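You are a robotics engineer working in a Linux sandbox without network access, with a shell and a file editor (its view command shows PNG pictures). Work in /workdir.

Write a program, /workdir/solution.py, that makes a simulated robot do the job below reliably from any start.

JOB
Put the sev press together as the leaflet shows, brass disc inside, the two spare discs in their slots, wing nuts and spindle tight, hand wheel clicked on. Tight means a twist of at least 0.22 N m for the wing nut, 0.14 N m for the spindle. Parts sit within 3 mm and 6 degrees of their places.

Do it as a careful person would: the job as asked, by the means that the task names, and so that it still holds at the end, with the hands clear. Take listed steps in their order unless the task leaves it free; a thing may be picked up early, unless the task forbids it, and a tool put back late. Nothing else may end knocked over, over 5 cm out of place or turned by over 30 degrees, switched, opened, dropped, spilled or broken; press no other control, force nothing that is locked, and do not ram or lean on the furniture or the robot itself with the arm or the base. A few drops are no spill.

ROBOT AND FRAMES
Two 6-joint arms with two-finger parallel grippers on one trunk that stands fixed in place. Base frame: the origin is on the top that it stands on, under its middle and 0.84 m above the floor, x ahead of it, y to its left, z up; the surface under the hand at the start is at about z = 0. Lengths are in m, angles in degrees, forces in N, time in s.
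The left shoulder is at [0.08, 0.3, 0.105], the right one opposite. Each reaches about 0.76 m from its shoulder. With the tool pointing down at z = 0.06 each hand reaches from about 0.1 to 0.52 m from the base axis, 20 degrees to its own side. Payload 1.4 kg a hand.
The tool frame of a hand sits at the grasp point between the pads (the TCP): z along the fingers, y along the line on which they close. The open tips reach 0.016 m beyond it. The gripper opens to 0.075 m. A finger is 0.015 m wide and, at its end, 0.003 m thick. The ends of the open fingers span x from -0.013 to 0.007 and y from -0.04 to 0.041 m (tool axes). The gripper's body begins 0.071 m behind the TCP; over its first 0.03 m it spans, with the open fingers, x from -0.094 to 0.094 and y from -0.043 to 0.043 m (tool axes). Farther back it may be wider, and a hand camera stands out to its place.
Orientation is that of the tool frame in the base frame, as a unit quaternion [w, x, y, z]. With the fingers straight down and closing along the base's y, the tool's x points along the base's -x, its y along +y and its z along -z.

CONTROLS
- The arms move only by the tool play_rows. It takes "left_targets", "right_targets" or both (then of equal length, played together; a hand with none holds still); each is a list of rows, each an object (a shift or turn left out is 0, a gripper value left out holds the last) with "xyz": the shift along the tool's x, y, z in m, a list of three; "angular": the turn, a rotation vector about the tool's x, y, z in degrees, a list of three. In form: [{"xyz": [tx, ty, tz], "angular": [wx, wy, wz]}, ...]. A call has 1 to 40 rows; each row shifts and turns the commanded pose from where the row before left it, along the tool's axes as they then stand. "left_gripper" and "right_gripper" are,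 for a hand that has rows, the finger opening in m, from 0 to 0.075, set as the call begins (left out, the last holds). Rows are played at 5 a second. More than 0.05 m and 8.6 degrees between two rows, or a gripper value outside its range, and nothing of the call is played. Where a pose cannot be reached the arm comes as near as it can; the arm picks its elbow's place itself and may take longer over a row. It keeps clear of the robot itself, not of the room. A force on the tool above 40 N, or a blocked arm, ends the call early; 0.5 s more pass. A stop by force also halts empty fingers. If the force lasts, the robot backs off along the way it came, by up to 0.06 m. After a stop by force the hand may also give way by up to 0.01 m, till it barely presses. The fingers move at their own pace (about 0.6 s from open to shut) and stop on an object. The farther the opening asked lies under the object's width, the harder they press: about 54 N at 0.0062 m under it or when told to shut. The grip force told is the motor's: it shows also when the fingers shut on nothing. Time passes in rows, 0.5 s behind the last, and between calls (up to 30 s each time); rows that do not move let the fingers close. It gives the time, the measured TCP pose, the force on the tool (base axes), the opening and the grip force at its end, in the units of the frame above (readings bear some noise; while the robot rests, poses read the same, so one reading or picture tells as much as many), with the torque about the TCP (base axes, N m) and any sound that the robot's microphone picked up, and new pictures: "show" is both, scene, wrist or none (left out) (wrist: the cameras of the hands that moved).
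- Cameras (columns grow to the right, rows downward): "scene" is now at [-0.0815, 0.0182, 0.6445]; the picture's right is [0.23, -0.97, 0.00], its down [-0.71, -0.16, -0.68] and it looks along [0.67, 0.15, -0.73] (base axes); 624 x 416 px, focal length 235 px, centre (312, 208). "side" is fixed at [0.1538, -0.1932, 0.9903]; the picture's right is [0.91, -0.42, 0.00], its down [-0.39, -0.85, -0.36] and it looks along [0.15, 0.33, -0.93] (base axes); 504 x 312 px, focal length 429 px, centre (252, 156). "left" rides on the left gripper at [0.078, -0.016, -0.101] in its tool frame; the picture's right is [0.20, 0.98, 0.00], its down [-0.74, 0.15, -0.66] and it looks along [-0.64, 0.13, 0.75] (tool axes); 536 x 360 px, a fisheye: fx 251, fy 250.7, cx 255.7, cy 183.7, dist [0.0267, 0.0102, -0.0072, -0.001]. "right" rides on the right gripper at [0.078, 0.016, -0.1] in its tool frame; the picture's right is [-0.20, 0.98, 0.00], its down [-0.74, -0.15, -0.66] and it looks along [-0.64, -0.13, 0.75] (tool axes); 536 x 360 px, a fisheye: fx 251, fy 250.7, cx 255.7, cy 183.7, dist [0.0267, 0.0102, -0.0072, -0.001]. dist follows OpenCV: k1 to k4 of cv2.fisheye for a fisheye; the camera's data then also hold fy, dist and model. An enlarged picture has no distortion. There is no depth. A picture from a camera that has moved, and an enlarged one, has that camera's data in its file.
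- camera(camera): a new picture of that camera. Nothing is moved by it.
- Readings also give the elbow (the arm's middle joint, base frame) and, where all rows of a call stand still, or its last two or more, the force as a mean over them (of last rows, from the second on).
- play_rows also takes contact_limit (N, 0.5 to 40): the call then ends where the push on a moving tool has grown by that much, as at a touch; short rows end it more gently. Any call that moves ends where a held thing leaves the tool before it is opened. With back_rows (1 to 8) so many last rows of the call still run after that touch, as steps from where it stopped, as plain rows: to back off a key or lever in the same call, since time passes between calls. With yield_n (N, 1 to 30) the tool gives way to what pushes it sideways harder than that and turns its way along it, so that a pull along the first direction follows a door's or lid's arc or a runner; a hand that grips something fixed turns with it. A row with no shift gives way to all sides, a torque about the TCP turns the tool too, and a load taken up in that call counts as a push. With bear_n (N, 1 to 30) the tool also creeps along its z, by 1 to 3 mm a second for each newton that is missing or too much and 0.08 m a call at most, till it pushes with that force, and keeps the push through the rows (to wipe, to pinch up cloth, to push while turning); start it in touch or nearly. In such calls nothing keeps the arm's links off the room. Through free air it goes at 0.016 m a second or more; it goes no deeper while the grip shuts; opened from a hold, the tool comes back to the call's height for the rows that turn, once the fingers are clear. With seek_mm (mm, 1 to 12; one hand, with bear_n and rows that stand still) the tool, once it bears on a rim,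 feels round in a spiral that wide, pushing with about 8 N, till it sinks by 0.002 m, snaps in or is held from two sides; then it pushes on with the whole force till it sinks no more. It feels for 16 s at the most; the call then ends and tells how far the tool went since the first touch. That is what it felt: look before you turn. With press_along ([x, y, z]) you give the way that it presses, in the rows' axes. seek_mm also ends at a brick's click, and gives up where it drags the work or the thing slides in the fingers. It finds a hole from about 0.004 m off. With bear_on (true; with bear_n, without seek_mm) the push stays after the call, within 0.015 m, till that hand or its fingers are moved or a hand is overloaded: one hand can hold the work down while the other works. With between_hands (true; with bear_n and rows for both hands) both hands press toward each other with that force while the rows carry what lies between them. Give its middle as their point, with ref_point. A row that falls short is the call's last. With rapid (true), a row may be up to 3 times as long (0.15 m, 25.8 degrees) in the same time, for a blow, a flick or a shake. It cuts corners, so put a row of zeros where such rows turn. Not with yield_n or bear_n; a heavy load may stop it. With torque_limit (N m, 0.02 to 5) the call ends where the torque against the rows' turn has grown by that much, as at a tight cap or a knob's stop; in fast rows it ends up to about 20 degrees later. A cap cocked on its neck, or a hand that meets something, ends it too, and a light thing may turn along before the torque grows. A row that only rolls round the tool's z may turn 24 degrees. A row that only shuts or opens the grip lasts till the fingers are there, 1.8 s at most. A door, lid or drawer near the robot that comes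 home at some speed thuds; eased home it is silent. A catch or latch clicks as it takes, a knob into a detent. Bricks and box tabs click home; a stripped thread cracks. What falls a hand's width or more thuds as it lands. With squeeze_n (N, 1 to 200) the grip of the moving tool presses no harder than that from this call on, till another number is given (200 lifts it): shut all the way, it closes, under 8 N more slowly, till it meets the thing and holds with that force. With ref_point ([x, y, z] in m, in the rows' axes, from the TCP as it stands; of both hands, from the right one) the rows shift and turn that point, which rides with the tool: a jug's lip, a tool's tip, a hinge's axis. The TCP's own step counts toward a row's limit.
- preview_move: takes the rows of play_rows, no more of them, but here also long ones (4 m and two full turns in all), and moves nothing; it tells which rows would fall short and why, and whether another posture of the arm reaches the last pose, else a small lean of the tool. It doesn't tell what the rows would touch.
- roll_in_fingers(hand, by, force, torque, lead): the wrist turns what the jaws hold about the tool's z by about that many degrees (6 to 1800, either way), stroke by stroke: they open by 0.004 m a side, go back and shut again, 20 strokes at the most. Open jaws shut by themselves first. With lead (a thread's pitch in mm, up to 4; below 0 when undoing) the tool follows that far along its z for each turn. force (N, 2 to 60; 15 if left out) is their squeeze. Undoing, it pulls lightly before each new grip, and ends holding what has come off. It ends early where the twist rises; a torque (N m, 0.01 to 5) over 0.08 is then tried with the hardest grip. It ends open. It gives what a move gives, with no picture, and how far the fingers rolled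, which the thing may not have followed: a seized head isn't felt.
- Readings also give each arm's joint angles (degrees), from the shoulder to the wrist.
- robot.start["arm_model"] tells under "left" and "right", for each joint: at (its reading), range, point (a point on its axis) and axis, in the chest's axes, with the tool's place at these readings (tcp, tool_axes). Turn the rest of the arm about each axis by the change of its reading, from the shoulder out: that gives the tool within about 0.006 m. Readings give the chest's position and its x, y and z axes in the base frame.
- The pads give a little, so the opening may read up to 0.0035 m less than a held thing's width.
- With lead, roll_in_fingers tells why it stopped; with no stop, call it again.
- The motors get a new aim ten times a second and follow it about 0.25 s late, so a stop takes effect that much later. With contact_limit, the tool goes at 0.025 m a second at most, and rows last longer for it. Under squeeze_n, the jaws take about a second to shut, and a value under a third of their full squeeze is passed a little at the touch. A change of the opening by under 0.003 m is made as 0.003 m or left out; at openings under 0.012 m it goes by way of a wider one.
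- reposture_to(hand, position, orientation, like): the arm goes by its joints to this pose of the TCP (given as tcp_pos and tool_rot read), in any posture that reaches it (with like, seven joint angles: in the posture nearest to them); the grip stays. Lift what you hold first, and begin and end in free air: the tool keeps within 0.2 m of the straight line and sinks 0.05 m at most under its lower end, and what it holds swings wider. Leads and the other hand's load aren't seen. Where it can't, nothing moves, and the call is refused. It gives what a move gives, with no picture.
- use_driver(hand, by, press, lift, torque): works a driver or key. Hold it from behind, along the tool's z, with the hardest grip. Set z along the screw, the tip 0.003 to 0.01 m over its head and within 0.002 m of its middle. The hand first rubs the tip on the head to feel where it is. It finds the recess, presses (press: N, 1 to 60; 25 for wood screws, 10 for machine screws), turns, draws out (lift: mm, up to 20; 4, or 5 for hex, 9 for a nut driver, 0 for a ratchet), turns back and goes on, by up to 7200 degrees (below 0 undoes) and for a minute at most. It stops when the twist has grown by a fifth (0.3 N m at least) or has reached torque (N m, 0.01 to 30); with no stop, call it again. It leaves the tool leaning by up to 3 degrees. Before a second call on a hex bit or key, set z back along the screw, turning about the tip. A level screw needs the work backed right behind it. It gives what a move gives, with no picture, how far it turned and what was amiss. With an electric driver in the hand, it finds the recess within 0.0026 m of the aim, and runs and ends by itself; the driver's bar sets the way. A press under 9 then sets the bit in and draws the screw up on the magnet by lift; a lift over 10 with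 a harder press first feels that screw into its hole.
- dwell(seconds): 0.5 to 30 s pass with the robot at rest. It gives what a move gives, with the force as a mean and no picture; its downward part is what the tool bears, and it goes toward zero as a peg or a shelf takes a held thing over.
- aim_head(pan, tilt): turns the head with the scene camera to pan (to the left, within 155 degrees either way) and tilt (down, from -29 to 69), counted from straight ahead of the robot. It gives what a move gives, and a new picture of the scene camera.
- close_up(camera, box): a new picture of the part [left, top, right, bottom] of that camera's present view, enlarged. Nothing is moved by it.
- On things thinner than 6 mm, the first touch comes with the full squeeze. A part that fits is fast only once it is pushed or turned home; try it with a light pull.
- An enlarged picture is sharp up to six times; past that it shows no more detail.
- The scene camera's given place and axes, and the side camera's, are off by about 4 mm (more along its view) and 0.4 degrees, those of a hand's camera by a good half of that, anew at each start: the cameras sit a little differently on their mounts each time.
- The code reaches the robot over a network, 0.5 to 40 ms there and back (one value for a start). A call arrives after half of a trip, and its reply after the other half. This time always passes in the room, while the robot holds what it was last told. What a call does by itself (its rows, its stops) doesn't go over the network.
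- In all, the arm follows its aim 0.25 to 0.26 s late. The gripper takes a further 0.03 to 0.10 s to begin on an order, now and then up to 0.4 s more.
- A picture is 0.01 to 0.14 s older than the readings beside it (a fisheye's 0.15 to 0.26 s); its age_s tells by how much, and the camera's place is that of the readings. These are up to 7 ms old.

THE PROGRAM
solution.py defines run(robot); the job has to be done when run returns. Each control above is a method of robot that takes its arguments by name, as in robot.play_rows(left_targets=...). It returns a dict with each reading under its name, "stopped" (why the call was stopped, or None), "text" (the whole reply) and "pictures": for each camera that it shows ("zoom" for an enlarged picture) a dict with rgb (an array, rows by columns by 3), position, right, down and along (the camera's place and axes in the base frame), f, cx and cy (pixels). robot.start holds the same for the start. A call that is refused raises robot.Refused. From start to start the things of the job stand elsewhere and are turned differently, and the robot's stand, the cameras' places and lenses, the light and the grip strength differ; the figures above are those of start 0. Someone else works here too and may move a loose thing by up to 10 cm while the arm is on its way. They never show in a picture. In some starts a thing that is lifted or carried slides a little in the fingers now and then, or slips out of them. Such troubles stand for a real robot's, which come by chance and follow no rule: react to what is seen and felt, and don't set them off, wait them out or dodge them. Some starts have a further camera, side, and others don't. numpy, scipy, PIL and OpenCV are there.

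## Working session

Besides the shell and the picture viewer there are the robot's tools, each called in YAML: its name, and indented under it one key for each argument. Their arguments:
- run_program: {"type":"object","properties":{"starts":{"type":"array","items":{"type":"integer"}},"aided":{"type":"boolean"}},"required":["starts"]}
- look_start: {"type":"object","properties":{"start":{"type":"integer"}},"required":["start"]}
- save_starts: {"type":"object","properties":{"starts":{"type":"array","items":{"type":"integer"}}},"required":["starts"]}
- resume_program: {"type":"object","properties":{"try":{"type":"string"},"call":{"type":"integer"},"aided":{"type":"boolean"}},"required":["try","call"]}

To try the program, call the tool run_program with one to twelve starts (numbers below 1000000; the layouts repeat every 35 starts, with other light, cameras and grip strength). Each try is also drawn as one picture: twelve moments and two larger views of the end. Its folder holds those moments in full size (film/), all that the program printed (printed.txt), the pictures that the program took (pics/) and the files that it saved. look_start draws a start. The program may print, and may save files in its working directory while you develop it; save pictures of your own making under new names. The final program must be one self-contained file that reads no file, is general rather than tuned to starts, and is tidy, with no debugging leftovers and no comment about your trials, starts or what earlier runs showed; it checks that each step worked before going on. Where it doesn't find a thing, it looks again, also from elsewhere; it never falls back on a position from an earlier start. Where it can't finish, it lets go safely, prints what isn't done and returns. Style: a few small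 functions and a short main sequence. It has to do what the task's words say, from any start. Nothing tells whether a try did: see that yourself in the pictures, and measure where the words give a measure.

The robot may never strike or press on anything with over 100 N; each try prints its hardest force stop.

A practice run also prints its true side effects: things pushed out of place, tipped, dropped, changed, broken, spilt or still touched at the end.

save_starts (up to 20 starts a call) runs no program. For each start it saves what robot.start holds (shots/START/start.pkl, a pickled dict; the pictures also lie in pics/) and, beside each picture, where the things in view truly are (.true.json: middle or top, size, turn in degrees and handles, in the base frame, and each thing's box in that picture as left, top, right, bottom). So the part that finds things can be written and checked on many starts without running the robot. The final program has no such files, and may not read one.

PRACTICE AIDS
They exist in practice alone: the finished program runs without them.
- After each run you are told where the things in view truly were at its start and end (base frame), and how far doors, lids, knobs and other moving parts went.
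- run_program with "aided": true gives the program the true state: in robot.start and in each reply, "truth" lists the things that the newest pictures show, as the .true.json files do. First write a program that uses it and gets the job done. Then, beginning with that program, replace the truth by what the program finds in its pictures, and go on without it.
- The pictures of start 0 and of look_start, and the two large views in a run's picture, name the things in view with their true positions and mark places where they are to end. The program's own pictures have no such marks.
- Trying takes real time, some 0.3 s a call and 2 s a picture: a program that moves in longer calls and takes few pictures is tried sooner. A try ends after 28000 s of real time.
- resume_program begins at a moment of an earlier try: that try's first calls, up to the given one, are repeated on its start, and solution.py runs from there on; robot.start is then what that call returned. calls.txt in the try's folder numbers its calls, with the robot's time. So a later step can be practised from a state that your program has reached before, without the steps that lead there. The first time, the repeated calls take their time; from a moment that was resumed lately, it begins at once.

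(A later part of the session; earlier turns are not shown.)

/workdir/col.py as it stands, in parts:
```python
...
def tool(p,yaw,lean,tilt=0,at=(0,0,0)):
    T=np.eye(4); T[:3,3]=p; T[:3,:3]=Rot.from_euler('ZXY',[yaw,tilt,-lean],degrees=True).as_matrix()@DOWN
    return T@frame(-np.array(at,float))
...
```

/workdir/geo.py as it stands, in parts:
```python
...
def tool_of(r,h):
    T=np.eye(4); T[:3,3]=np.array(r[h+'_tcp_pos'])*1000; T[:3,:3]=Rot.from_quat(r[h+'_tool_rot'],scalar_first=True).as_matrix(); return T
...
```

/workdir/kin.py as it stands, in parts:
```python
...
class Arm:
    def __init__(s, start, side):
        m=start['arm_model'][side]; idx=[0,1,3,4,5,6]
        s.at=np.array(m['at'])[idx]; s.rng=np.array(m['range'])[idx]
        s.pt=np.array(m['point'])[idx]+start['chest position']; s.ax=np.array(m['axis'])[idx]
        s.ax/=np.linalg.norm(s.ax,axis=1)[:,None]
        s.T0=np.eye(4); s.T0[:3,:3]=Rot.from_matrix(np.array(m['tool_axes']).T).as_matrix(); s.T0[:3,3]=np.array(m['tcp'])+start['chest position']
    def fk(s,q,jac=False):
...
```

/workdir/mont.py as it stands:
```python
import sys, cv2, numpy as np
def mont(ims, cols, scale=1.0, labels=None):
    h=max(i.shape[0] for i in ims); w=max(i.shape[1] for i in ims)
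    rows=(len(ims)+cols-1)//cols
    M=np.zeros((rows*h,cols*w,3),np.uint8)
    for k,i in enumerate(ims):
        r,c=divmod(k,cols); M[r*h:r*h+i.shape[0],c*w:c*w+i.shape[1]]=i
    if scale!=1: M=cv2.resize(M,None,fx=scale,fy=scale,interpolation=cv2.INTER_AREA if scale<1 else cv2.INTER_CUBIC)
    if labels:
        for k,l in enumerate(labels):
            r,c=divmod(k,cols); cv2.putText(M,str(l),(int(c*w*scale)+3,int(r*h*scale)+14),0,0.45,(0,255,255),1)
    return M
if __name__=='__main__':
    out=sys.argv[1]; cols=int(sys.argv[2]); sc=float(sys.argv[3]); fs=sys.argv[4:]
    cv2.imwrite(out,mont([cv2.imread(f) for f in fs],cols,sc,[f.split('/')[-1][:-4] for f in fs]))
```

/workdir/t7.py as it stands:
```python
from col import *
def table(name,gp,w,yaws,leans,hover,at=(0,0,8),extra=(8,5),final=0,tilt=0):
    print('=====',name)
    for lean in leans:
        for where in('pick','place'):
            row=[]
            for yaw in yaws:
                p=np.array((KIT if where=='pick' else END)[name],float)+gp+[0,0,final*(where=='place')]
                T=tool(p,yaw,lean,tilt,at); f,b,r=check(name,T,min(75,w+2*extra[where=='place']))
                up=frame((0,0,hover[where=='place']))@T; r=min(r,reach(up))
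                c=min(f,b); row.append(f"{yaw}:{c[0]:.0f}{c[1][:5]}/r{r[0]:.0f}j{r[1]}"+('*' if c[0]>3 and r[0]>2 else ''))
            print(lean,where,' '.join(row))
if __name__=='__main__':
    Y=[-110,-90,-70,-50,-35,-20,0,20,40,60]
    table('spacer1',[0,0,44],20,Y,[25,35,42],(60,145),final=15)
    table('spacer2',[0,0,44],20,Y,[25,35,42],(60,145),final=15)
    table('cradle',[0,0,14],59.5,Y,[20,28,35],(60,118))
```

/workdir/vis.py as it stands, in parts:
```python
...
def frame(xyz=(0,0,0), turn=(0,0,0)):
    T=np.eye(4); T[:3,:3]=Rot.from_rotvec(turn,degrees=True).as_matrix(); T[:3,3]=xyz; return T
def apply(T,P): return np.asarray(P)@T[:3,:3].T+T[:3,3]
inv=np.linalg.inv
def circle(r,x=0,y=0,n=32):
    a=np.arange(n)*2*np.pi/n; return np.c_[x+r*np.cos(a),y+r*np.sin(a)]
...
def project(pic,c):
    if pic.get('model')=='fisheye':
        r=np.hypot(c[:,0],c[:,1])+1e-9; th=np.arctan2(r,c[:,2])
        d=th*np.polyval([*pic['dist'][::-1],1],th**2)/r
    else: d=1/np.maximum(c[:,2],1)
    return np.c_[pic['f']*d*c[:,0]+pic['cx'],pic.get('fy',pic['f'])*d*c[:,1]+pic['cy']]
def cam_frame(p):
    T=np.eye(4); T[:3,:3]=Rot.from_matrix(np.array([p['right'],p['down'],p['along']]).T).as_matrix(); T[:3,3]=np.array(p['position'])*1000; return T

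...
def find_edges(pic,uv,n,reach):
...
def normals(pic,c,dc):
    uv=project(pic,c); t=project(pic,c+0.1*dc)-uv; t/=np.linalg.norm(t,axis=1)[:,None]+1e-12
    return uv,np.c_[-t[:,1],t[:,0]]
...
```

View /workdir/tmp/a.png

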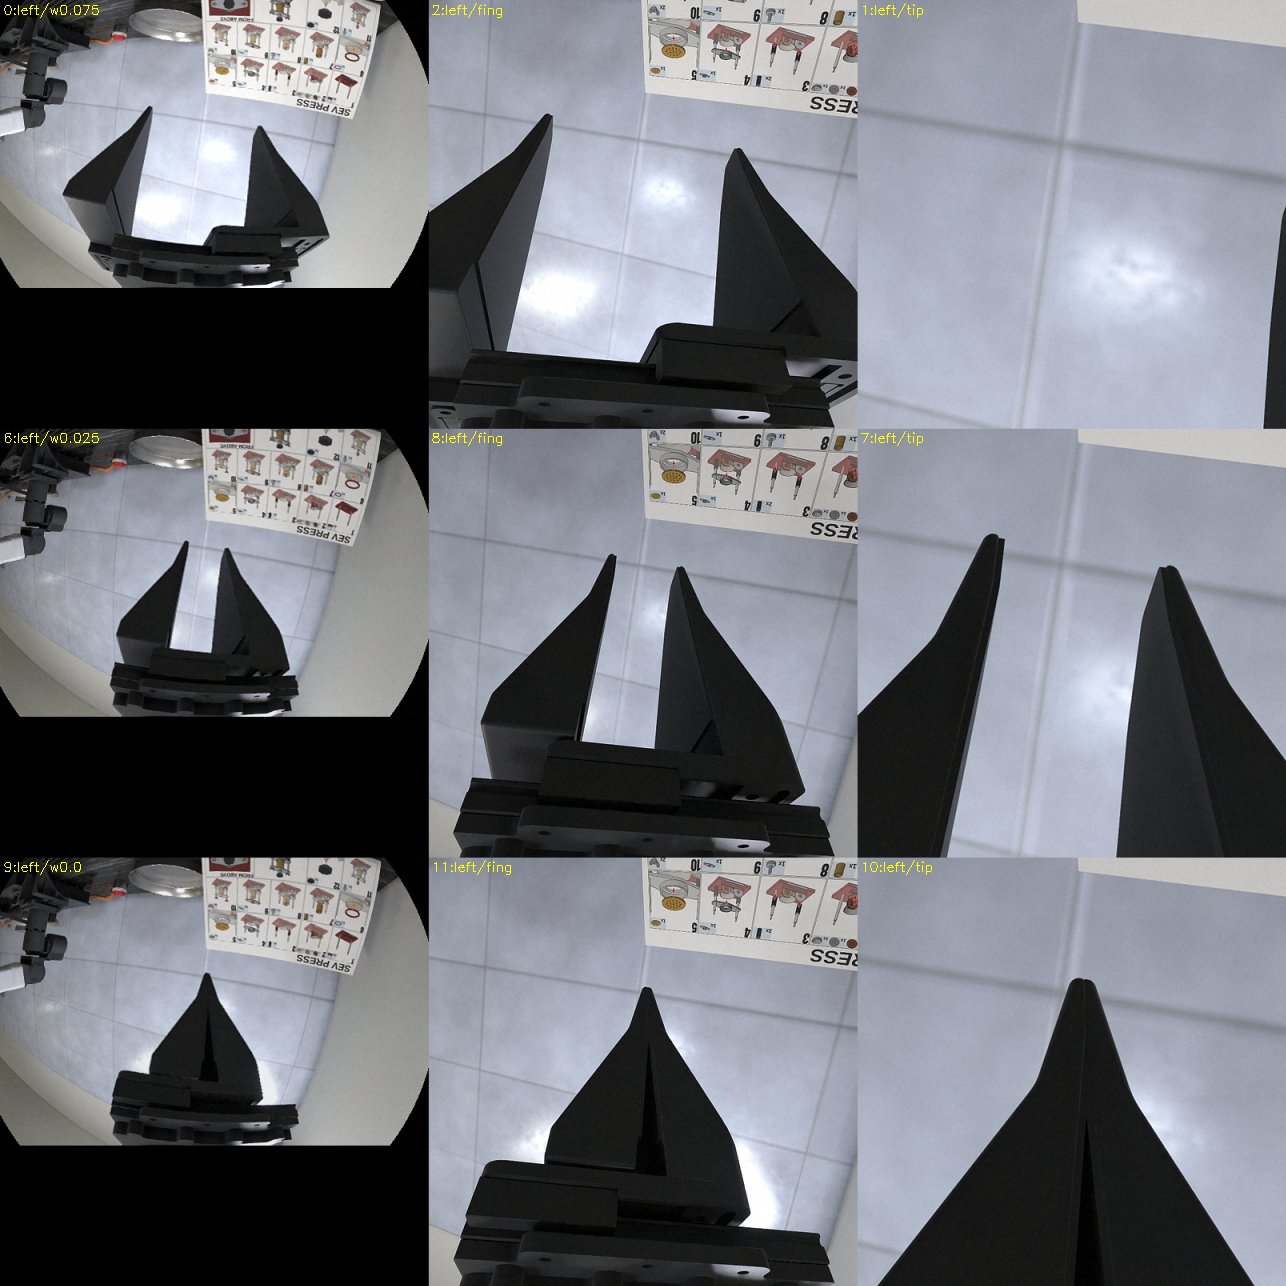

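```bash
cd /workdir; cat > fing.py <<'EOF'
import pickle
from geo import *
from mont import mont
from scipy.optimize import least_squares
F0=np.array([7,0,15.6, 7,2.3,15.6, 9,6,-3, 14,24,-45, -6,0,15.6, -20,0,-4, -40,0,-32.])
def wires(F,w):
    a,b,c,d,e,f,g=F.reshape(-1,3); segs=[(a,b),(b,c),(c,d)]+([(a,e),(e,f),(f,g)] if w>60 else [])
    P,D,I=[],[],[]
    for s in(1,-1):
        for i,(p,q) in enumerate(segs):
            n=[3,8,12,5,8,10][i]
            for u in (np.arange(n)+.5)/n*.8+.1:
                P.append((p+u*(q-p)+[0,w/2,0])*[1,s,1]); D.append((q-p)/np.linalg.norm(q-p)*[1,s,1])
    return np.array(P),np.array(D)
views=[]; n=0
for s in range(40):
    d=pickle.load(open(f'shots/{s}/start.pkl','rb'))
    for h in('left','right'):
        p=d['pictures'][h]; views.append((p,inv(tool_of(d,h))@cam_frame(p),d[h+'_grip_width']*1000,n)); n+=1
for r in('006_start12','006_start5'):
    for l in pickle.load(open(f'runs/{r}/log.pkl','rb'))['log'][:12]:
        if l['tag']=='tip' and l['r']['left_grip_width']>.04: continue
        views.append((l['pic'],inv(tool_of(l['r'],'left'))@cam_frame(l['pic']),l['r']['left_grip_width']*1000,n))
    n+=1
X=np.zeros((n,6)); F=F0.copy(); sig=np.array([1.5,1.5,2.5,.25,.25,.25]); sF=np.array([.3,.3,.3, .3,1,.3, 3,3,5, 5,5,1, 1,.3,.3, 4,1,4, 6,2,1.])
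def uvn(v,F,x):
    p,C,w,k=v; P,D=wires(F,w); K=inv(C@frame(x[:3],x[3:])); return normals(p,apply(K,P),D@K[:3,:3].T)
for it,reach in enumerate([10,10,8,6,5,4,3,2,2,1.5,1.5]):
    N=21+6*n; H=np.diag(np.r_[1/sF**2,np.tile(1/sig**2,n)]); b=-H@np.r_[F-F0,X.ravel()]; sc=[]
    for v in views:
        k=v[3]; uv,nn=uvn(v,F,X[k]); z=v[0]['f']/251; d,w=find_edges(v[0],uv,nn,reach*z**.7); w=w*((uv>3)&(uv<np.array(v[0]['rgb'].shape[1::-1])-4)).all(1)
        J=np.stack([((uvn(v,F+e[:21],X[k]+e[21:])[0]-uv)*nn).sum(1)/.01 for e in np.eye(27)*.01],1)
        W=w/(1+(d/(reach*.7*z**.7))**2)**2/reach**2; idx=np.r_[:21,21+6*k:27+6*k]
        H[np.ix_(idx,idx)]+=(J.T*W)@J; b[idx]+=(J.T*W)@d; sc.append((w*np.exp(-.5*d**2)).sum()/w.sum())
    s=np.linalg.solve(H,b); F+=s[:21]; X+=s[21:].reshape(-1,6); print(reach,np.mean(sc).round(3),np.min(sc).round(2))
print(F.reshape(-1,3).round(2)); print(X.mean(0).round(2),X.std(0).round(2),X[-2:].round(2))
ims=[]
for v in (views[0],views[7],views[82],views[85],views[87],views[-1]):
    im=v[0]['rgb'][...,::-1].copy()
    for u in uvn(v,F,X[v[3]])[0]: cv2.circle(im,tuple((u-.5).round().astype(int)),1,(255,0,255),-1)
    ims.append(im)
cv2.imwrite('tmp/a.png',mont(ims,3,.8))
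EOF
time python fing.py
```

```text
10 0.242 0.0
10 0.337 0.0
8 0.414 0.07
6 0.485 0.11
5 0.55 0.13
4 0.595 0.14
3 0.644 0.13
2 0.693 0.13
2 0.71 0.14
1.5 0.737 0.15
1.5 0.744 0.17
[[  6.76  -0.13  15.36]
 [  7.34   1.95  15.19]
 [  7.39   7.81 -16.23]
 [ 21.99  14.22 -44.93]
 [ -4.83  -0.06  15.46]
 [-18.51  -0.11  -0.61]
 [-46.49   1.85 -31.81]]
[ 0.09 -0.08  0.69  0.01 -0.01  0.01] [1.17 0.99 2.26 0.07 0.11 0.06] [[ 1.53 -0.34  0.29 -0.22 -0.57 -0.09]
 [ 2.24 -4.7   1.92  0.03 -0.43  0.22]]
real	0m24.860s
user	0m24.764s
sys	0m0.280s
```

View /workdir/tmp/a.png

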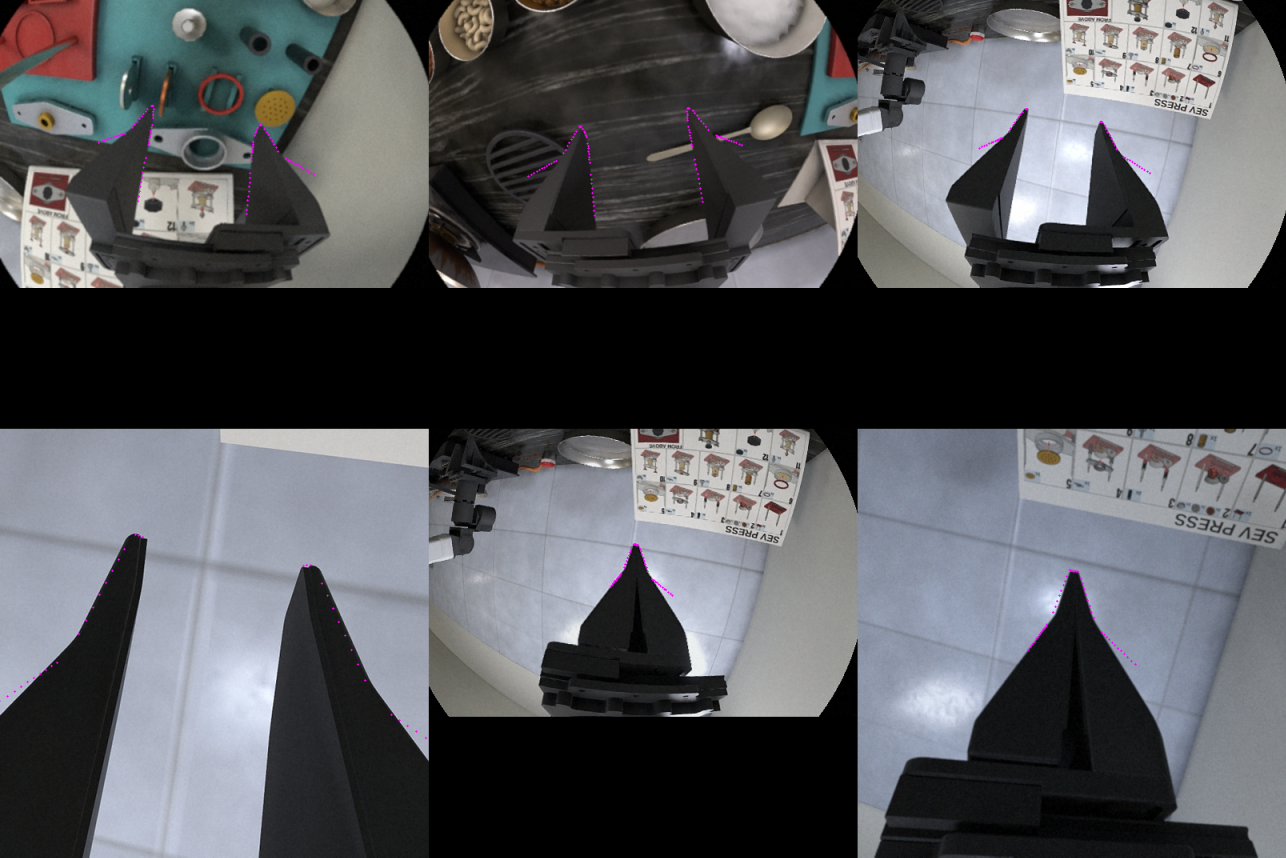

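```bash
cd /workdir; cat > t10.py <<'EOF'
import pickle
from geo import *
from scipy.optimize import least_squares
L=pickle.load(open('runs/006_start12/log.pkl','rb'))['log']
def tri(obs):
    def f(p):
        r=[]
        for i,s,uv,off in obs:
            l=L[i]; C=inv(tool_of(l['r'],'left'))@cam_frame(l['pic']); w=l['r']['left_grip_width']*1000
            r+=list(project(l['pic'],apply(inv(C),[(p+[0,w/2,0])*[1,s,1]]))[0]-(np.array(uv)-off)/.8)
        return r
    o=least_squares(f,[0,5,-10]); print(o.x.round(1),o.fun.round(1))
tri([(0,-1,(124,136),(0,0)),(0,1,(276,160),(0,0)),(7,-1,(935,636),(858,429)),(7,1,(1228,684),(858,429)),(10,-1,(1036,1086),(858,858)),(10,1,(1133,1094),(858,858))])
tri([(0,-1,(72,178),(0,0)),(0,1,(318,212),(0,0)),(8,-1,(492,693),(429,429)),(8,1,(783,722),(429,429)),(11,-1,(552,1129),(429,858)),(11,1,(731,1145),(429,858))])
tri([(0,-1,(63,191),(0,0)),(0,1,(327,234),(0,0)),(8,-1,(481,720),(429,429)),(8,1,(804,790),(429,429))])
EOF
python t10.py
```

```text
[  7.4   7.  -12.2] [ 8.3 -8.9  2.2 -9.7  4.8  2.5 -2.  -0.3 -2.  -3.6  5.4  6.9]
[  3.2  25.1 -50.7] [ 2.1  3.3  0.5 -3.   6.8 -1.  -3.5  3.9 -2.9 -4.3  8.1  3. ]
[  7.7  24.1 -64.7] [ -3.9  11.7   4.3  -7.7  -2.9  20.6  -0.6 -26.7]
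```

```bash
cd /workdir; sed -i 's/9,6,-3, 14,24,-45/7,6.5,-11, 3,22,-45/' fing.py; python fing.py
```

```text
10 0.267 0.0
10 0.499 0.02
8 0.581 0.05
6 0.648 0.06
5 0.708 0.08
4 0.752 0.09
3 0.792 0.09
2 0.826 0.09
2 0.844 0.08
1.5 0.857 0.08
1.5 0.865 0.08
[[  6.43  -0.27  15.07]
 [  6.98   2.2   14.96]
 [  8.24   6.3  -13.38]
 [  8.21  19.44 -45.04]
 [ -4.42  -0.24  15.25]
 [-17.55  -0.45  -0.98]
 [-45.08   1.45 -31.85]]
[ 0.01 -0.34  0.87  0.03 -0.    0.01] [1.23 1.18 2.36 0.07 0.09 0.09] [[ 0.82  0.24  0.47 -0.14 -0.3  -0.07]
 [ 1.17 -4.23  2.21  0.08 -0.03  0.13]]
```

View /workdir/tmp/a.png

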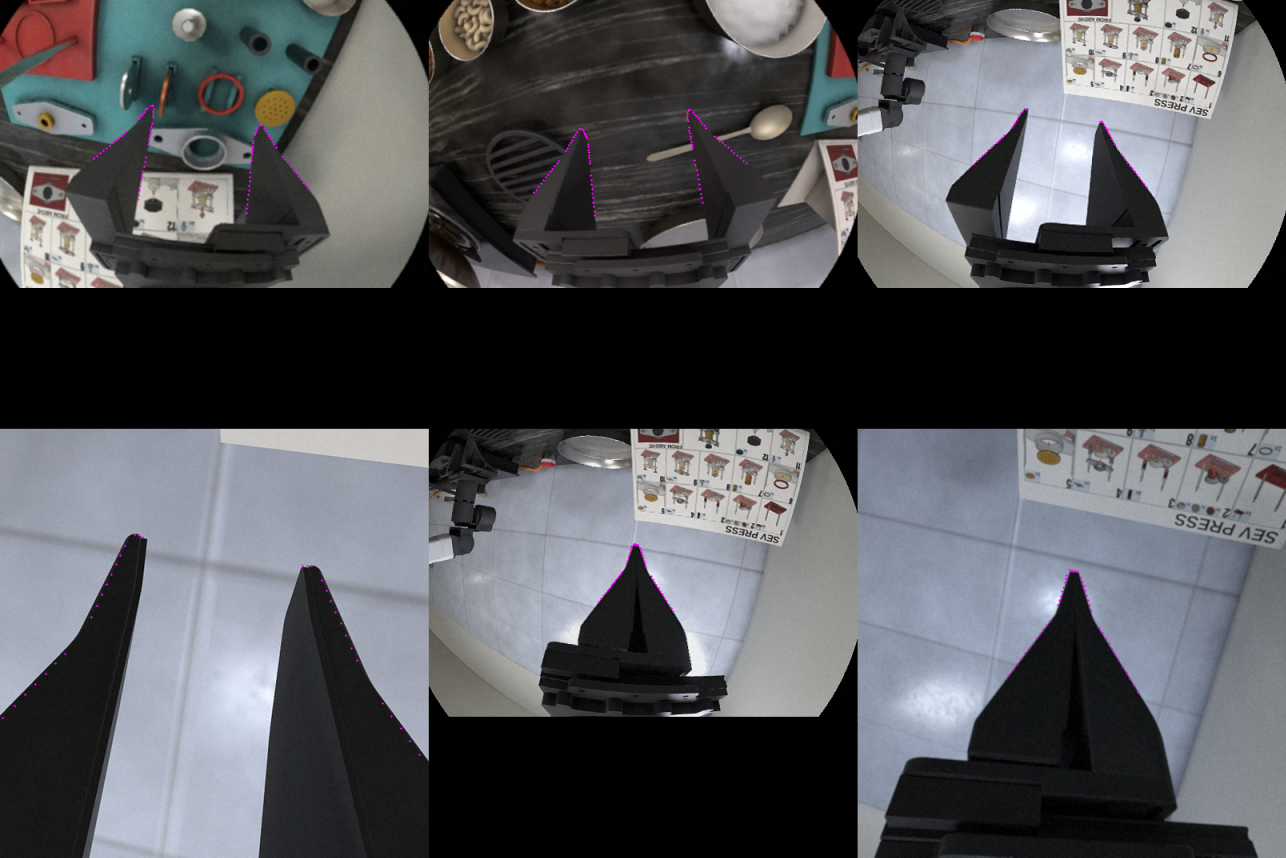

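```bash
cd /workdir; sed -i "s/        if l\['tag'\]=='tip' and.*/        if l['tag']=='tip' or l['r']['left_grip_width']<.07: continue/; s/sF=np.array(\[.3,.3,.3, .3,1,.3,/sF=np.array([.1,1,1, .1,1,1,/; s/1,.3,.3, 4,1,4/1,1,1, 4,1,4/; s/sig=np.array(\[1.5,1.5,2.5,.25,.25,.25\])/sig=np.array([1.5,1.5,2.8,.22,.22,.22])/" fing.py; python fing.py | tail -12
```

```text
2 0.893 0.3
1.5 0.907 0.37
1.5 0.911 0.36
[[ 6.950e+00 -2.800e-01  1.419e+01]
 [ 6.990e+00  2.520e+00  1.410e+01]
 [ 7.350e+00  7.110e+00 -1.299e+01]
 [ 7.100e+00  2.078e+01 -4.502e+01]
 [-4.720e+00  2.000e-02  1.503e+01]
 [-1.829e+01 -4.000e-02 -8.700e-01]
 [-4.613e+01  1.930e+00 -3.182e+01]]
[-0.02 -0.12  0.04  0.01  0.    0.01] [1.24 1.23 2.39 0.05 0.07 0.07] [[ 0.09  0.41 -0.65 -0.12 -0.05 -0.16]
 [ 0.84 -3.98  0.89  0.06  0.07  0.13]]Traceback (most recent call last):
  File "/workdir/fing.py", line 38, in <module>
    for v in (views[0],views[7],views[82],views[85],views[87],views[-1]):
                                          ~~~~~^^^^
IndexError: list index out of range
```

```bash
cd /workdir
cat > core.py <<'EOF'
"""Puts the sev press together with the left arm, guided by its hand camera.

Lengths are in mm and angles in degrees. Every part has a model of its edges.
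One Kalman filter fits these models to the pictures; it tracks the parts
together with the errors of the joint readings and of the camera's mount.
"""
import cv2
import numpy as np
from numpy.linalg import inv, norm
from scipy.spatial import ConvexHull


class Trouble(Exception):
    """A step did not work."""


# ---------------------------------------------------------------- geometry

def frame(xyz=(0, 0, 0), turn=(0, 0, 0)):
    pose = np.eye(4)
    pose[:3, :3] = cv2.Rodrigues(np.radians(np.array(turn, float)))[0]
    pose[:3, 3] = xyz
    return pose


def turn_of(pose):
    rot = pose[:3, :3]
    axis = np.array([rot[2, 1] - rot[1, 2], rot[0, 2] - rot[2, 0], rot[1, 0] - rot[0, 1]])
    return np.degrees(np.arctan2(norm(axis), np.trace(rot) - 1)) * axis / (norm(axis) + 1e-15)


def yaw_of(pose):
    return np.degrees(np.arctan2(pose[1, 0], pose[0, 0]))


def spin(yaw):
    return frame(turn=(0, 0, yaw))


def raised(pose, height):
    return frame((0, 0, height)) @ pose


def apply(pose, points):
    return np.asarray(points) @ pose[:3, :3].T + pose[:3, 3]


def adjoint(pose):
    """Maps a small motion in a pose's own axes to a motion of the room."""
    rot = pose[:3, :3]
    return np.block([[rot, np.radians(np.cross(pose[:3, 3], rot.T).T)], [np.zeros((3, 3)), rot]])


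def between(start, goal, step, angle=8.0):
    """Evenly spaced poses after start, up to goal."""
    shift, turn = goal[:3, 3] - start[:3, 3], turn_of(inv(start) @ goal)
    count = int(max(1, np.ceil(norm(shift) / step), np.ceil(norm(turn) / angle)))
    return [frame(shift * k / count) @ start @ frame(turn=turn * k / count) for k in range(1, count + 1)]


def circle(radius, x=0, y=0, corners=32):
    angles = np.arange(corners) * 2 * np.pi / corners
    return np.c_[x + radius * np.cos(angles), y + radius * np.sin(angles)]


def rect(x0, x1, y0, y1):
    return np.array([[x1, y1], [x0, y1], [x0, y0], [x1, y0]], float)


def at_height(outline, z):
    return np.c_[outline, np.full(len(outline), z)]


def planes_of(points):
    return np.unique(ConvexHull(points).equations.round(6), axis=0)


class Solid:
    """A convex prism with holes. Edges: t top, b bottom, s sides, h rims of holes."""

    def __init__(self, outline, z0, z1, holes=(), top=None, pose=np.eye(4), edges='tbsh'):
        self.low = apply(pose, at_height(outline, z0))
        self.high = apply(pose, at_height(outline if top is None else top, z1))
        self.corners = np.r_[self.low, self.high]
        self.centre = self.corners.mean(0)
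        self.radius = norm(self.corners - self.centre, axis=1).max()
        self.planes = planes_of(self.corners)
        self.holes = [planes_of(apply(pose, np.r_[at_height(h, z0 - 1), at_height(h, z1 + 1)])) for h in holes]
        rims = [apply(pose, at_height(h, z1)) for h in holes]
        self.loops = [self.high] * ('t' in edges) + [self.low] * ('b' in edges) + rims * ('h' in edges)
        self.sides = 's' in edges

    def segments(self, eye):
        found = [np.stack([loop, np.roll(loop, -1, 0)], 1) for loop in self.loops]
        normal = np.cross(np.roll(self.low, -1, 0) - self.low, self.high - self.low)
        normal /= norm(normal, axis=1)[:, None]
        facing = ((eye - self.low) * normal).sum(1) > 0
        shown = (facing != np.roll(facing, 1)) | ((normal * np.roll(normal, 1, 0)).sum(1) < 0.5)
        return np.concatenate(found + [np.stack([self.low, self.high], 1)[shown & self.sides]])

    def hides(self, points, eye):
        length = norm(eye - points, axis=1)
        ray = (eye - points) / length[:, None]
        near = norm(np.cross(ray, self.centre - eye), axis=1) < self.radius

        def crossing(planes):
            slope = ray[near] @ planes[:, :3].T
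            slope[np.abs(slope) < 1e-9] = 1e-9
            t = -(points[near] @ planes[:, :3].T + planes[:, 3]) / slope
            return np.where(slope < 0, t, 0).max(1).clip(0), np.minimum(np.where(slope > 0, t, 1e9).min(1), length[near])

        enter, leave = crossing(self.planes)
        depth = leave - enter
        for a, b in map(crossing, self.holes):
            depth = depth - (np.minimum(leave, b) - np.maximum(enter, a)).clip(0)
        near[near] = depth > 0.3
        return near


class Wire:
    """A line of edges that hides nothing."""

    def __init__(self, points):
        self.corners = np.array(points, float)

    def segments(self, eye):
        return np.stack([self.corners[:-1], self.corners[1:]], 1)

    def hides(self, points, eye):
        return np.zeros(len(points), bool)


# ------------------------------------------------------- shapes of the kit

def tube(radius, z0, z1, bore=0, y=0, corners=32, **options):
    return Solid(circle(radius, 0, y, corners), z0, z1, [circle(bore, 0, y)] if bore else [], **options)


def lozenge(half_width, half_end):
    points = np.concatenate([circle(12, s * (half_width - 12), 0, 24) for s in (1, -1)]
                            + [circle(5, s * (half_end - 5), t * 71, 16) for s in (1, -1) for t in (1, -1)])
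    return points[ConvexHull(points).vertices]


def gripper_shape(width):
    cuts = [(14.5, -5, 2.5), (-1, -18, 5), (-13, -29, 7.2), (-48, -58, 22), (-62, -75, 28)]
    solids = [Solid(rect(-94, 6, -43, 43), -92, -68, edges=''), Solid(circle(31, -44, 0, 12), -200, -92, edges='')]
    for side in (1, -1):
        layers = [rect(far, 7.3, *sorted([side * width / 2, side * (width / 2 + thick)])) for _, far, thick in cuts]
        solids += [Solid(layers[k + 1], cuts[k + 1][0], cuts[k][0], top=layers[k], edges='') for k in range(4)]
        solids.append(Solid(rect(-94, 22, *sorted([side * width / 2, side * (width / 2 + 28)])), -72, -62, edges=''))
    return solids


def finger_outline(width):
    line = np.array([(-46.13, 1.93, -31.82), (-18.29, 0, -0.87), (-4.72, 0, 15.03), (6.95, -0.28, 14.19),
                     (6.99, 2.52, 14.1), (7.35, 7.11, -12.99), (7.1, 20.78, -45.02)])
    return [Wire((line + (0, width / 2, 0)) * (1, side, 1)) for side in (1, -1)]


POST_Y = 62
UPRIGHT = frame(turn=(90, 0, 0))
WING = np.array([(6, 3), (17.1, 10.7), (17.1, 18.2), (15.1, 20.2), (10.7, 20.2), (6, 10.5)])
SHAPES = {
    'mat': [Solid(rect(-165, 154.4, -109.8, 337.2), 0, 6.3, edges='t')],
    'base': [Solid(rect(-64.9, 49.1, -84.7, 84.7), 8.5, 20.1), tube(33.5, 20, 22.1, 31.5, edges='th')]
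    + [tube(5.41, 20, 154.1, y=y, edges='ts') for y in (POST_Y, -POST_Y)]
    + [tube(2.96, 154.1, 175.6, y=y, edges='ts') for y in (POST_Y, -POST_Y)]
    + [Solid(rect(-52.1, -44, y - 26.3, y + 26.3), 20, 35, [rect(-50, -46, y - 24.1, y + 24.1)]) for y in (32, -32)],
    'bowl': [Solid(circle(29), 0, 26.3, top=circle(36.1), edges='ts')],
    'disc': [tube(25.5, -1.5, 1.5, pose=raised(UPRIGHT, 25.5))],
    'spacer': [tube(9.83, 0, 50, 6.19)],
    'cradle': [Solid(lozenge(30.5, 14), 0, 5.6, [circle(20.5), circle(6.26, 0, POST_Y), circle(6.26, 0, -POST_Y)]),
               tube(29.74, 5.6, 18.5, 26.38)],
    'brass disc': [tube(25.5, 0, 3)],
    'ring': [tube(25.5, 0, 4, 21.5)],
    'barrel': [tube(25.5, 0, 69, 22.32)],
    'piston': [tube(21, 0, 14.2), tube(6.98, 14.2, 54)],
    'bridge': [Solid(lozenge(27.8, 13.8), 0, 7.6, [circle(3.74, 0, POST_Y), circle(3.74, 0, -POST_Y)]),
               tube(12.89, 7.6, 17.4, 6.68)],
    'nut': [tube(7.21, 0, 10.5, 3.47)] + [Solid(WING, -1.6, 1.6, pose=spin(a) @ UPRIGHT) for a in (0, 180)],
    'spindle': [tube(6, 0, 29.3, edges=''), tube(13.84, 29.3, 47.3, corners=12), tube(4.9, 47.3, 59.5)],
    'wheel': [Solid(circle(1, corners=48) * (22.5 + 1.1 * np.cos(np.arange(48) * np.pi / 3))[:, None], 9.5, 21.2,
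                    edges='ts'), tube(10, 0, 9.5, edges='')],
}


# ---------------------------------------------------------------- pictures

class Picture:
    def __init__(self, data):
        self.data, self.focal = data, data['f']
        rgb = data['rgb'].astype(np.float32)
        self.image = cv2.GaussianBlur(rgb * (100 / rgb.mean()), (0, 0), 0.7)
        self.size = np.array(rgb.shape[1::-1])
        u, _, vt = np.linalg.svd(np.array([data['right'], data['down'], data['along']]).T)
        self.pose = frame(np.array(data['position']) * 1000)
        self.pose[:3, :3] = u @ vt

    def project(self, points):
        """Pixels of points that are given in the camera's axes."""
        data, flat, depth = self.data, points[..., :2], points[..., 2]
        if data.get('model') == 'fisheye':
            radius = norm(flat, axis=-1) + 1e-9
            angle = np.arctan2(radius, depth)
            scale = angle * np.polyval([*data['dist'][::-1], 1], angle ** 2) / radius
        else:
            scale = 1 / np.maximum(depth, 1)
        return flat * scale[..., None] * (self.focal, data.get('fy', self.focal)) + (data['cx'], data['cy'])

    def shows(self, points):
        pixels = self.project(points)
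        inside = ((pixels > 4) & (pixels < self.size - 5)).all(-1)
        return inside & (points[..., 2] > 0.5 * norm(points, axis=-1))

    def normals(self, points, tangents):
        along = self.project(points + 0.1 * tangents) - self.project(points)
        return np.c_[-along[:, 1], along[:, 0]] / (norm(along, axis=1)[:, None] + 1e-12)

    def nearest_edges(self, pixels, normals, reach):
        """How far along each normal an edge lies, and how clear that edge is (0 to 1)."""
        steps = np.arange(-int(2 * reach) - 3, int(2 * reach) + 4)
        line = pixels[:, None] + steps[:, None] * normals[:, None] - 0.5
        aside = normals[:, None, ::-1] * (-1.5, 1.5)
        profile = sum(cv2.remap(self.image, (line + k * aside).astype(np.float32), None, cv2.INTER_LINEAR,
                                borderMode=cv2.BORDER_REPLICATE) for k in (-1, 0, 1)) / 3
        slope = norm(profile[:, 2:] - profile[:, :-2], axis=2) / 2
        a, b, c, steps = slope[:, :-2], slope[:, 1:-1], slope[:, 2:], steps[2:-2]
        merit = np.where((b >= a) & (b > c), np.sqrt(b), 0) * np.exp(-0.5 * (steps / reach) ** 2)
        best = np.arange(len(pixels)), merit.argmax(1)
        a, b, c = a[best], b[best], c[best]
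        offset = steps[best[1]] + np.clip(0.5 * (a - c) / np.minimum(a - 2 * b + c, -1e-6), -0.5, 0.5)
        return offset, np.clip((b - 2) / 8, 0, 1) * (merit[best] > 0)

    def agreement(self, placings, normals):
        """For each placing of a model's edge points: how well the picture's edges run with them."""
        if 'grain' not in vars(self):
            soft = cv2.GaussianBlur(self.image, (0, 0), 1.2)
            slope = (cv2.Sobel(soft, -1, 1, 0) + 1j * cv2.Sobel(soft, -1, 0, 1)) / 8
            self.grain = np.pad((slope ** 2).sum(2) / ((np.abs(slope) ** 2).sum(2) + 10), 1)
        pixels = (self.project(placings) + 1).clip(0, self.size + 1).astype(int)
        return (self.grain[pixels[..., 1], pixels[..., 0]] * (normals @ (1, -1j)) ** 2).real.mean(-1)


def edge_points(picture, shape, pose, gap=4):
    """Points and tangents, in the shape's axes, of its edges as seen with it at pose in the camera's axes."""
    ends = np.concatenate([solid.segments(inv(pose)[:3, 3]) for solid in shape])
    run = ends[:, 1] - ends[:, 0]
    length = norm(run, axis=1)
    share = length * picture.focal / norm(apply(pose, ends.mean(1)), axis=1) / gap
    total = np.r_[0, np.cumsum(share)]
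    marks = np.arange(0.5, total[-1])
    k = np.searchsorted(total, marks) - 1
    points = ends[k, 0] + ((marks - total[k]) / share[k])[:, None] * run[k]
    shown = picture.shows(apply(pose, points))
    return points[shown], (run[k] / length[k, None])[shown]


def unhidden(points, bodies):
    """Which points (camera's axes) none of the bodies hides."""
    free = np.ones(len(points), bool)
    for shape, pose in bodies:
        local, eye = apply(inv(pose), points), inv(pose)[:3, 3]
        for solid in shape:
            free &= ~solid.hides(local, eye)
    return free


# --------------------------------------------------------------------- arm

class Kinematics:
    def __init__(self, start):
        model, joints = start['arm_model']['left'], [0, 1, 3, 4, 5, 6]
        chest = np.array(start['chest position'])
        self.home, self.range = np.array(model['at'])[joints], np.array(model['range'])[joints]
        self.points = (np.array(model['point'])[joints] + chest) * 1000
        self.axes = np.array([axis / norm(axis) for axis in np.array(model['axis'])[joints]])
        u, _, vt = np.linalg.svd(np.array(model['tool_axes']).T)
        self.tool = frame((np.array(model['tcp']) + chest) * 1000)
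        self.tool[:3, :3] = u @ vt

    def forward(self, angles):
        """The tool's pose, the room motion per degree of each joint, and the joints' places."""
        pose, points, axes = np.eye(4), [], []
        for point, axis, angle in zip(self.points, self.axes, angles - self.home):
            points.append(apply(pose, point))
            axes.append(pose[:3, :3] @ axis)
            joint = frame(turn=axis * angle)
            joint[:3, 3] = point - joint[:3, :3] @ point
            pose = pose @ joint
        return pose @ self.tool, np.c_[np.radians(np.cross(points, axes)), axes].T, np.array(points)

    def inverse(self, goal, angles=None):
        """Joint angles for a pose, or None."""
        angles = self.home if angles is None else angles
        for _ in range(40):
            pose, motions, _ = self.forward(angles)
            miss = inv(pose) @ goal
            miss = np.r_[miss[:3, 3], turn_of(miss)]
            if np.abs(miss).max() < 1e-3:
                return angles
            step = np.linalg.lstsq(inv(adjoint(pose)) @ motions, miss, rcond=1e-4)[0]
            angles = angles + step * min(1, 20 / np.abs(step).max())
        return None


def read_pose(reply):
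    w, *axis = reply['left_tool_rot']
    turn = np.degrees(2 * np.arctan2(norm(axis), w)) * np.array(axis) / norm(axis)
    return frame(np.array(reply['left_tcp_pos']) * 1000, turn)


# ------------------------------------------------------------------- scene

class Scene:
    """Poses of everything, each in the axes of its parent, with their joint uncertainty."""

    def __init__(self, kinematics, names):
        self.kinematics = kinematics
        self.slots = {name: slice(6 * k, 6 * k + 6) for k, name in enumerate(['joints', 'tool', 'camera', 'fingers', *names])}
        self.cov = np.eye(6 * len(self.slots))
        self.shape, self.parent, self.local = {}, {}, {}
        self.angles, self.offsets = kinematics.home, np.zeros(6)
        self.doubt('joints', (0.7, 1, 1.5, 2.5, 2.5, 2.5))
        self.put('tool', 'joints', np.eye(4), (0.3,) * 6)
        self.put('fingers', 'tool', np.eye(4), (0.01,) * 6)

    def doubt(self, name, sigma, keep=False):
        """Sets the uncertainty of one entry anew, or adds to it."""
        slot = self.slots[name]
        if not keep:
            self.cov[slot], self.cov[:, slot] = 0, 0
        self.cov[slot, slot] += np.diag(np.square(sigma))

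    def put(self, name, parent, local, sigma):
        self.parent[name], self.local[name] = parent, local
        self.doubt(name, sigma)

    def chain(self, name):
        """A pose in the room, and how it moves with each entry of the state."""
        if name in (None, 'joints'):
            pose, moves = np.eye(4), np.zeros((6, len(self.cov)))
            if name:
                pose, moves[:, :6], _ = self.kinematics.forward(self.angles + self.offsets)
            return pose, moves
        pose, moves = self.chain(self.parent[name])
        pose = pose @ self.local[name]
        moves[:, self.slots[name]] = adjoint(pose)
        return pose, moves

    def pose(self, name):
        return self.chain(name)[0]

    def shift(self, step):
        self.offsets = self.offsets + step[:6]
        for name in self.local:
            self.local[name] = self.local[name] @ frame(*step[self.slots[name]].reshape(2, 3))

    def visible_edges(self, picture, names, gap=4):
        """Per body: the points and tangents of the edges that should show."""
        view = inv(self.pose('camera'))
        poses = {name: view @ self.pose(name) for name in self.shape}
        found = {name: edge_points(picture, self.shape[name], poses[name], gap) for name in names}
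        points = np.concatenate([apply(poses[name], found[name][0]) for name in names])
        free = unhidden(points, [(self.shape[name], poses[name]) for name in self.shape])
        free = np.split(free, np.cumsum([len(found[name][0]) for name in names]))
        return {name: (found[name][0][ok], found[name][1][ok]) for name, ok in zip(names, free) if ok.sum() > 5}

    def measure(self, picture, edges, reach):
        """Per body: the misses of its edge points, their clarity, spread and dependence on the state."""
        camera, camera_moves = self.chain('camera')
        for name, (points, tangents) in edges.items():
            pose, moves = self.chain(name)
            relative = inv(camera) @ pose
            seen = apply(relative, points)
            pixels, normals = picture.project(seen), picture.normals(seen, tangents @ relative[:3, :3].T)
            miss, clear = picture.nearest_edges(pixels, normals, reach)
            slope = np.stack([((picture.project(seen + e) - pixels) * normals).sum(1) for e in np.eye(3) / 100], 1) * 100
            rows = np.c_[slope, np.radians(np.cross(seen, slope))]
            spread = np.hypot(0.6, 0.15 * norm(slope, axis=1))
            yield name, miss, clear, spread, rows @ adjoint(inv(camera)) @ (moves - camera_moves)

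    def update(self, pictures, names, reaches):
        """Fits the bodies' edges to pictures from one viewpoint. Returns how well each one fits (0 to 1)."""
        prior, total = inv(self.cov), np.zeros(len(self.cov))
        for count, reach in enumerate(reaches):
            if count % 3 == 0:
                edges = [self.visible_edges(picture, names) for picture in pictures]
            found = [(*body, reach * np.sqrt(picture.focal / 250)) for picture, seen in zip(pictures, edges)
                     for body in self.measure(picture, seen, reach * np.sqrt(picture.focal / 250))]
            if not found:
                return {}
            owner, width = (np.concatenate([[body[k]] * len(body[1]) for body in found]) for k in (0, 5))
            miss, clear, spread, rows = (np.concatenate([body[k] for body in found]) for k in (1, 2, 3, 4))
            step = np.zeros(len(total))
            for narrow in (1, 0.6, 0.4, 0.4):
                weight = clear / (1 + ((miss - rows @ step) / (narrow * width)) ** 2) ** 2 / (6 * spread ** 2)
                information = (rows.T * weight) @ rows + prior
                step = np.linalg.solve(information, (rows.T * weight) @ miss - prior @ total)
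            self.shift(step)
            total += step
        self.cov = inv(information)
        self.cov = (self.cov + self.cov.T) / 2
        fits = clear * np.exp(-0.5 * ((miss - rows @ step) / (1.3 * spread)) ** 2)
        return {str(name): fits[owner == name].mean() for name in set(owner)}

    def aim_camera(self, picture, names, span):
        """Finds the camera's direction roughly, within span degrees."""
        camera, moves = self.chain('camera')
        edges = [(inv(camera) @ self.pose(name), *seen) for name, seen in self.visible_edges(picture, names, 8).items()]
        points = np.concatenate([apply(pose, points) for pose, points, _ in edges])
        normals = picture.normals(points, np.concatenate([tangents @ pose[:3, :3].T for pose, _, tangents in edges]))
        steps = np.arange(-span, span + 0.1, 0.7)
        turns = np.stack(np.meshgrid(steps, steps, steps[::2]), -1).reshape(-1, 3)
        scores = [picture.agreement(points - np.cross(np.radians(some)[:, None], points), normals)
                  for some in np.array_split(turns, 20)]
        rows = camera[:3, :3].T @ moves[3:]
        gain = self.cov @ rows.T @ inv(rows @ self.cov @ rows.T + 0.5 * np.eye(3))
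        self.shift(gain @ turns[np.concatenate(scores).argmax()])


def search(picture, camera, shape, centre, span, yaws=(0,), step=2.0):
    """The best fit of an upright shape within span of a pose, as (score, pose)."""
    tile = min(span, 10 * step)
    tiles = np.arange(-np.ceil(span / tile / 2 - 0.5), np.ceil(span / tile / 2 - 0.5) + 1) * 2 * tile
    grid = np.mgrid[-tile:tile + 0.1:step, -tile:tile + 0.1:step, :1].reshape(3, -1).T
    best = (-1, centre)
    for pose in (frame((x, y, 0)) @ centre @ spin(yaw) for x in tiles for y in tiles for yaw in yaws):
        seen = inv(camera) @ pose
        points, tangents = edge_points(picture, shape, seen, 3)
        free = np.flatnonzero(unhidden(apply(seen, points), [(shape, seen)]))
        if len(free) > 12:
            free = free[::1 + len(free) // 150]
            points = apply(seen, points[free])
            normals = picture.normals(points, tangents[free] @ seen[:3, :3].T)
            scores = picture.agreement(points + (grid @ camera[:3, :3])[:, None], normals)
            if scores.max() > best[0]:
                best = (scores.max(), frame(grid[scores.argmax()]) @ pose)
    return best
EOF
cat > t11.py <<'EOF'
from core import *
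import pickle,json,time
for s in range(0,40):
    d=pickle.load(open(f'shots/{s}/start.pkl','rb')); b=json.load(open(f'shots/{s}/pics/000_scene.true.json'))['things'][0]
    M=frame((b["centre"][0]*1000,b["centre"][1]*1000,0),(0,0,b["yaw"]+90))@frame((7.6,0,0))
    p=Picture(d['pictures']['scene']); t=time.time()
    sc,T=search(p,p.pose,SHAPES['base'][:1]+SHAPES['mat'],frame((360,120,0)),200,np.arange(-15,16,3),4)
    E=inv(M)@T; print(s,round(sc,2),E[:2,3].round(1),round(yaw_of(E),1),round(time.time()-t,1),end=' | ')
EOF
python t11.py
```

```text
0 0.74 [ 3.4 -3. ] 0.0 0.7 | 1 0.67 [ 5.5 -4.8] 1.0 0.8 | 2 0.66 [6.7 2.5] 0.0 0.8 | 3 0.75 [6.6 8.8] 2.0 0.8 | 4 0.75 [12.6  0.9] 0.0 0.7 | 5 0.72 [1.9 3.9] 2.0 0.8 | 6 0.62 [-5.6 -5. ] 0.0 0.8 | 7 0.67 [5.1 6.9] 1.0 0.7 | 8 0.73 [ 6.9 -8.3] -0.0 0.8 | 9 0.77 [-4.7 -2.2] 0.0 0.8 | 10 0.64 [-4.9  3.3] -0.0 0.8 | 11 0.63 [-1.7 -4.2] 1.0 0.7 | 12 0.64 [-12.6  10. ] 0.0 0.7 | 13 0.65 [3.4 1. ] 0.0 0.7 | 14 0.64 [-1.8 -3.3] 0.0 0.7 | 15 0.65 [8.3 7.3] 1.0 0.7 | 16 0.61 [ 1.3 -3.2] -1.0 0.7 | 17 0.67 [ 4.4 -0.6] 0.0 0.7 | 18 0.63 [8.4 0.4] 1.0 0.7 | 19 0.72 [-12.6   0.1] -1.0 0.6 | 20 0.61 [-0.7 -3.2] 1.0 0.7 | 21 0.73 [ 0.5 -1.7] -1.0 0.7 | 22 0.65 [6.5 1.5] 1.0 0.7 | 23 0.71 [-1.3 -7.8] -1.0 0.7 | 24 0.61 [6.4 2.2] 1.0 0.7 | 25 0.68 [ 5.5 -2.3] -0.0 0.7 | 26 0.72 [-6.4 13.9] 1.0 0.7 | 27 0.72 [2.4 3. ] 0.0 0.7 | 28 0.67 [ 2. -4.] 0.0 0.7 | 29 0.58 [ 1.3 -3.2] -1.0 0.7 | 30 0.64 [-4.9  7.8] 1.0 0.7 | 31 0.68 [2.4 0.3] -1.0 0.7 | 32 0.61 [2.1 6.5] -0.0 0.7 | 33 0.77 [-1.5  0.4] 0.0 0.7 | 34 0.66 [3.4 0.4] -1.0 0.7 | 35 0.72 [-8.6  1. ] 0.0 0.7 | 36 0.63 [-2.6 -0.9] 1.0 0.7 | 37 0.66 [2.8 2.9] 0.0 0.7 | 38 0.71 [10.4  0.7] 2.0 0.7 | 39 0.71 [12.6  0.9] 0.0 0.7 | 
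```

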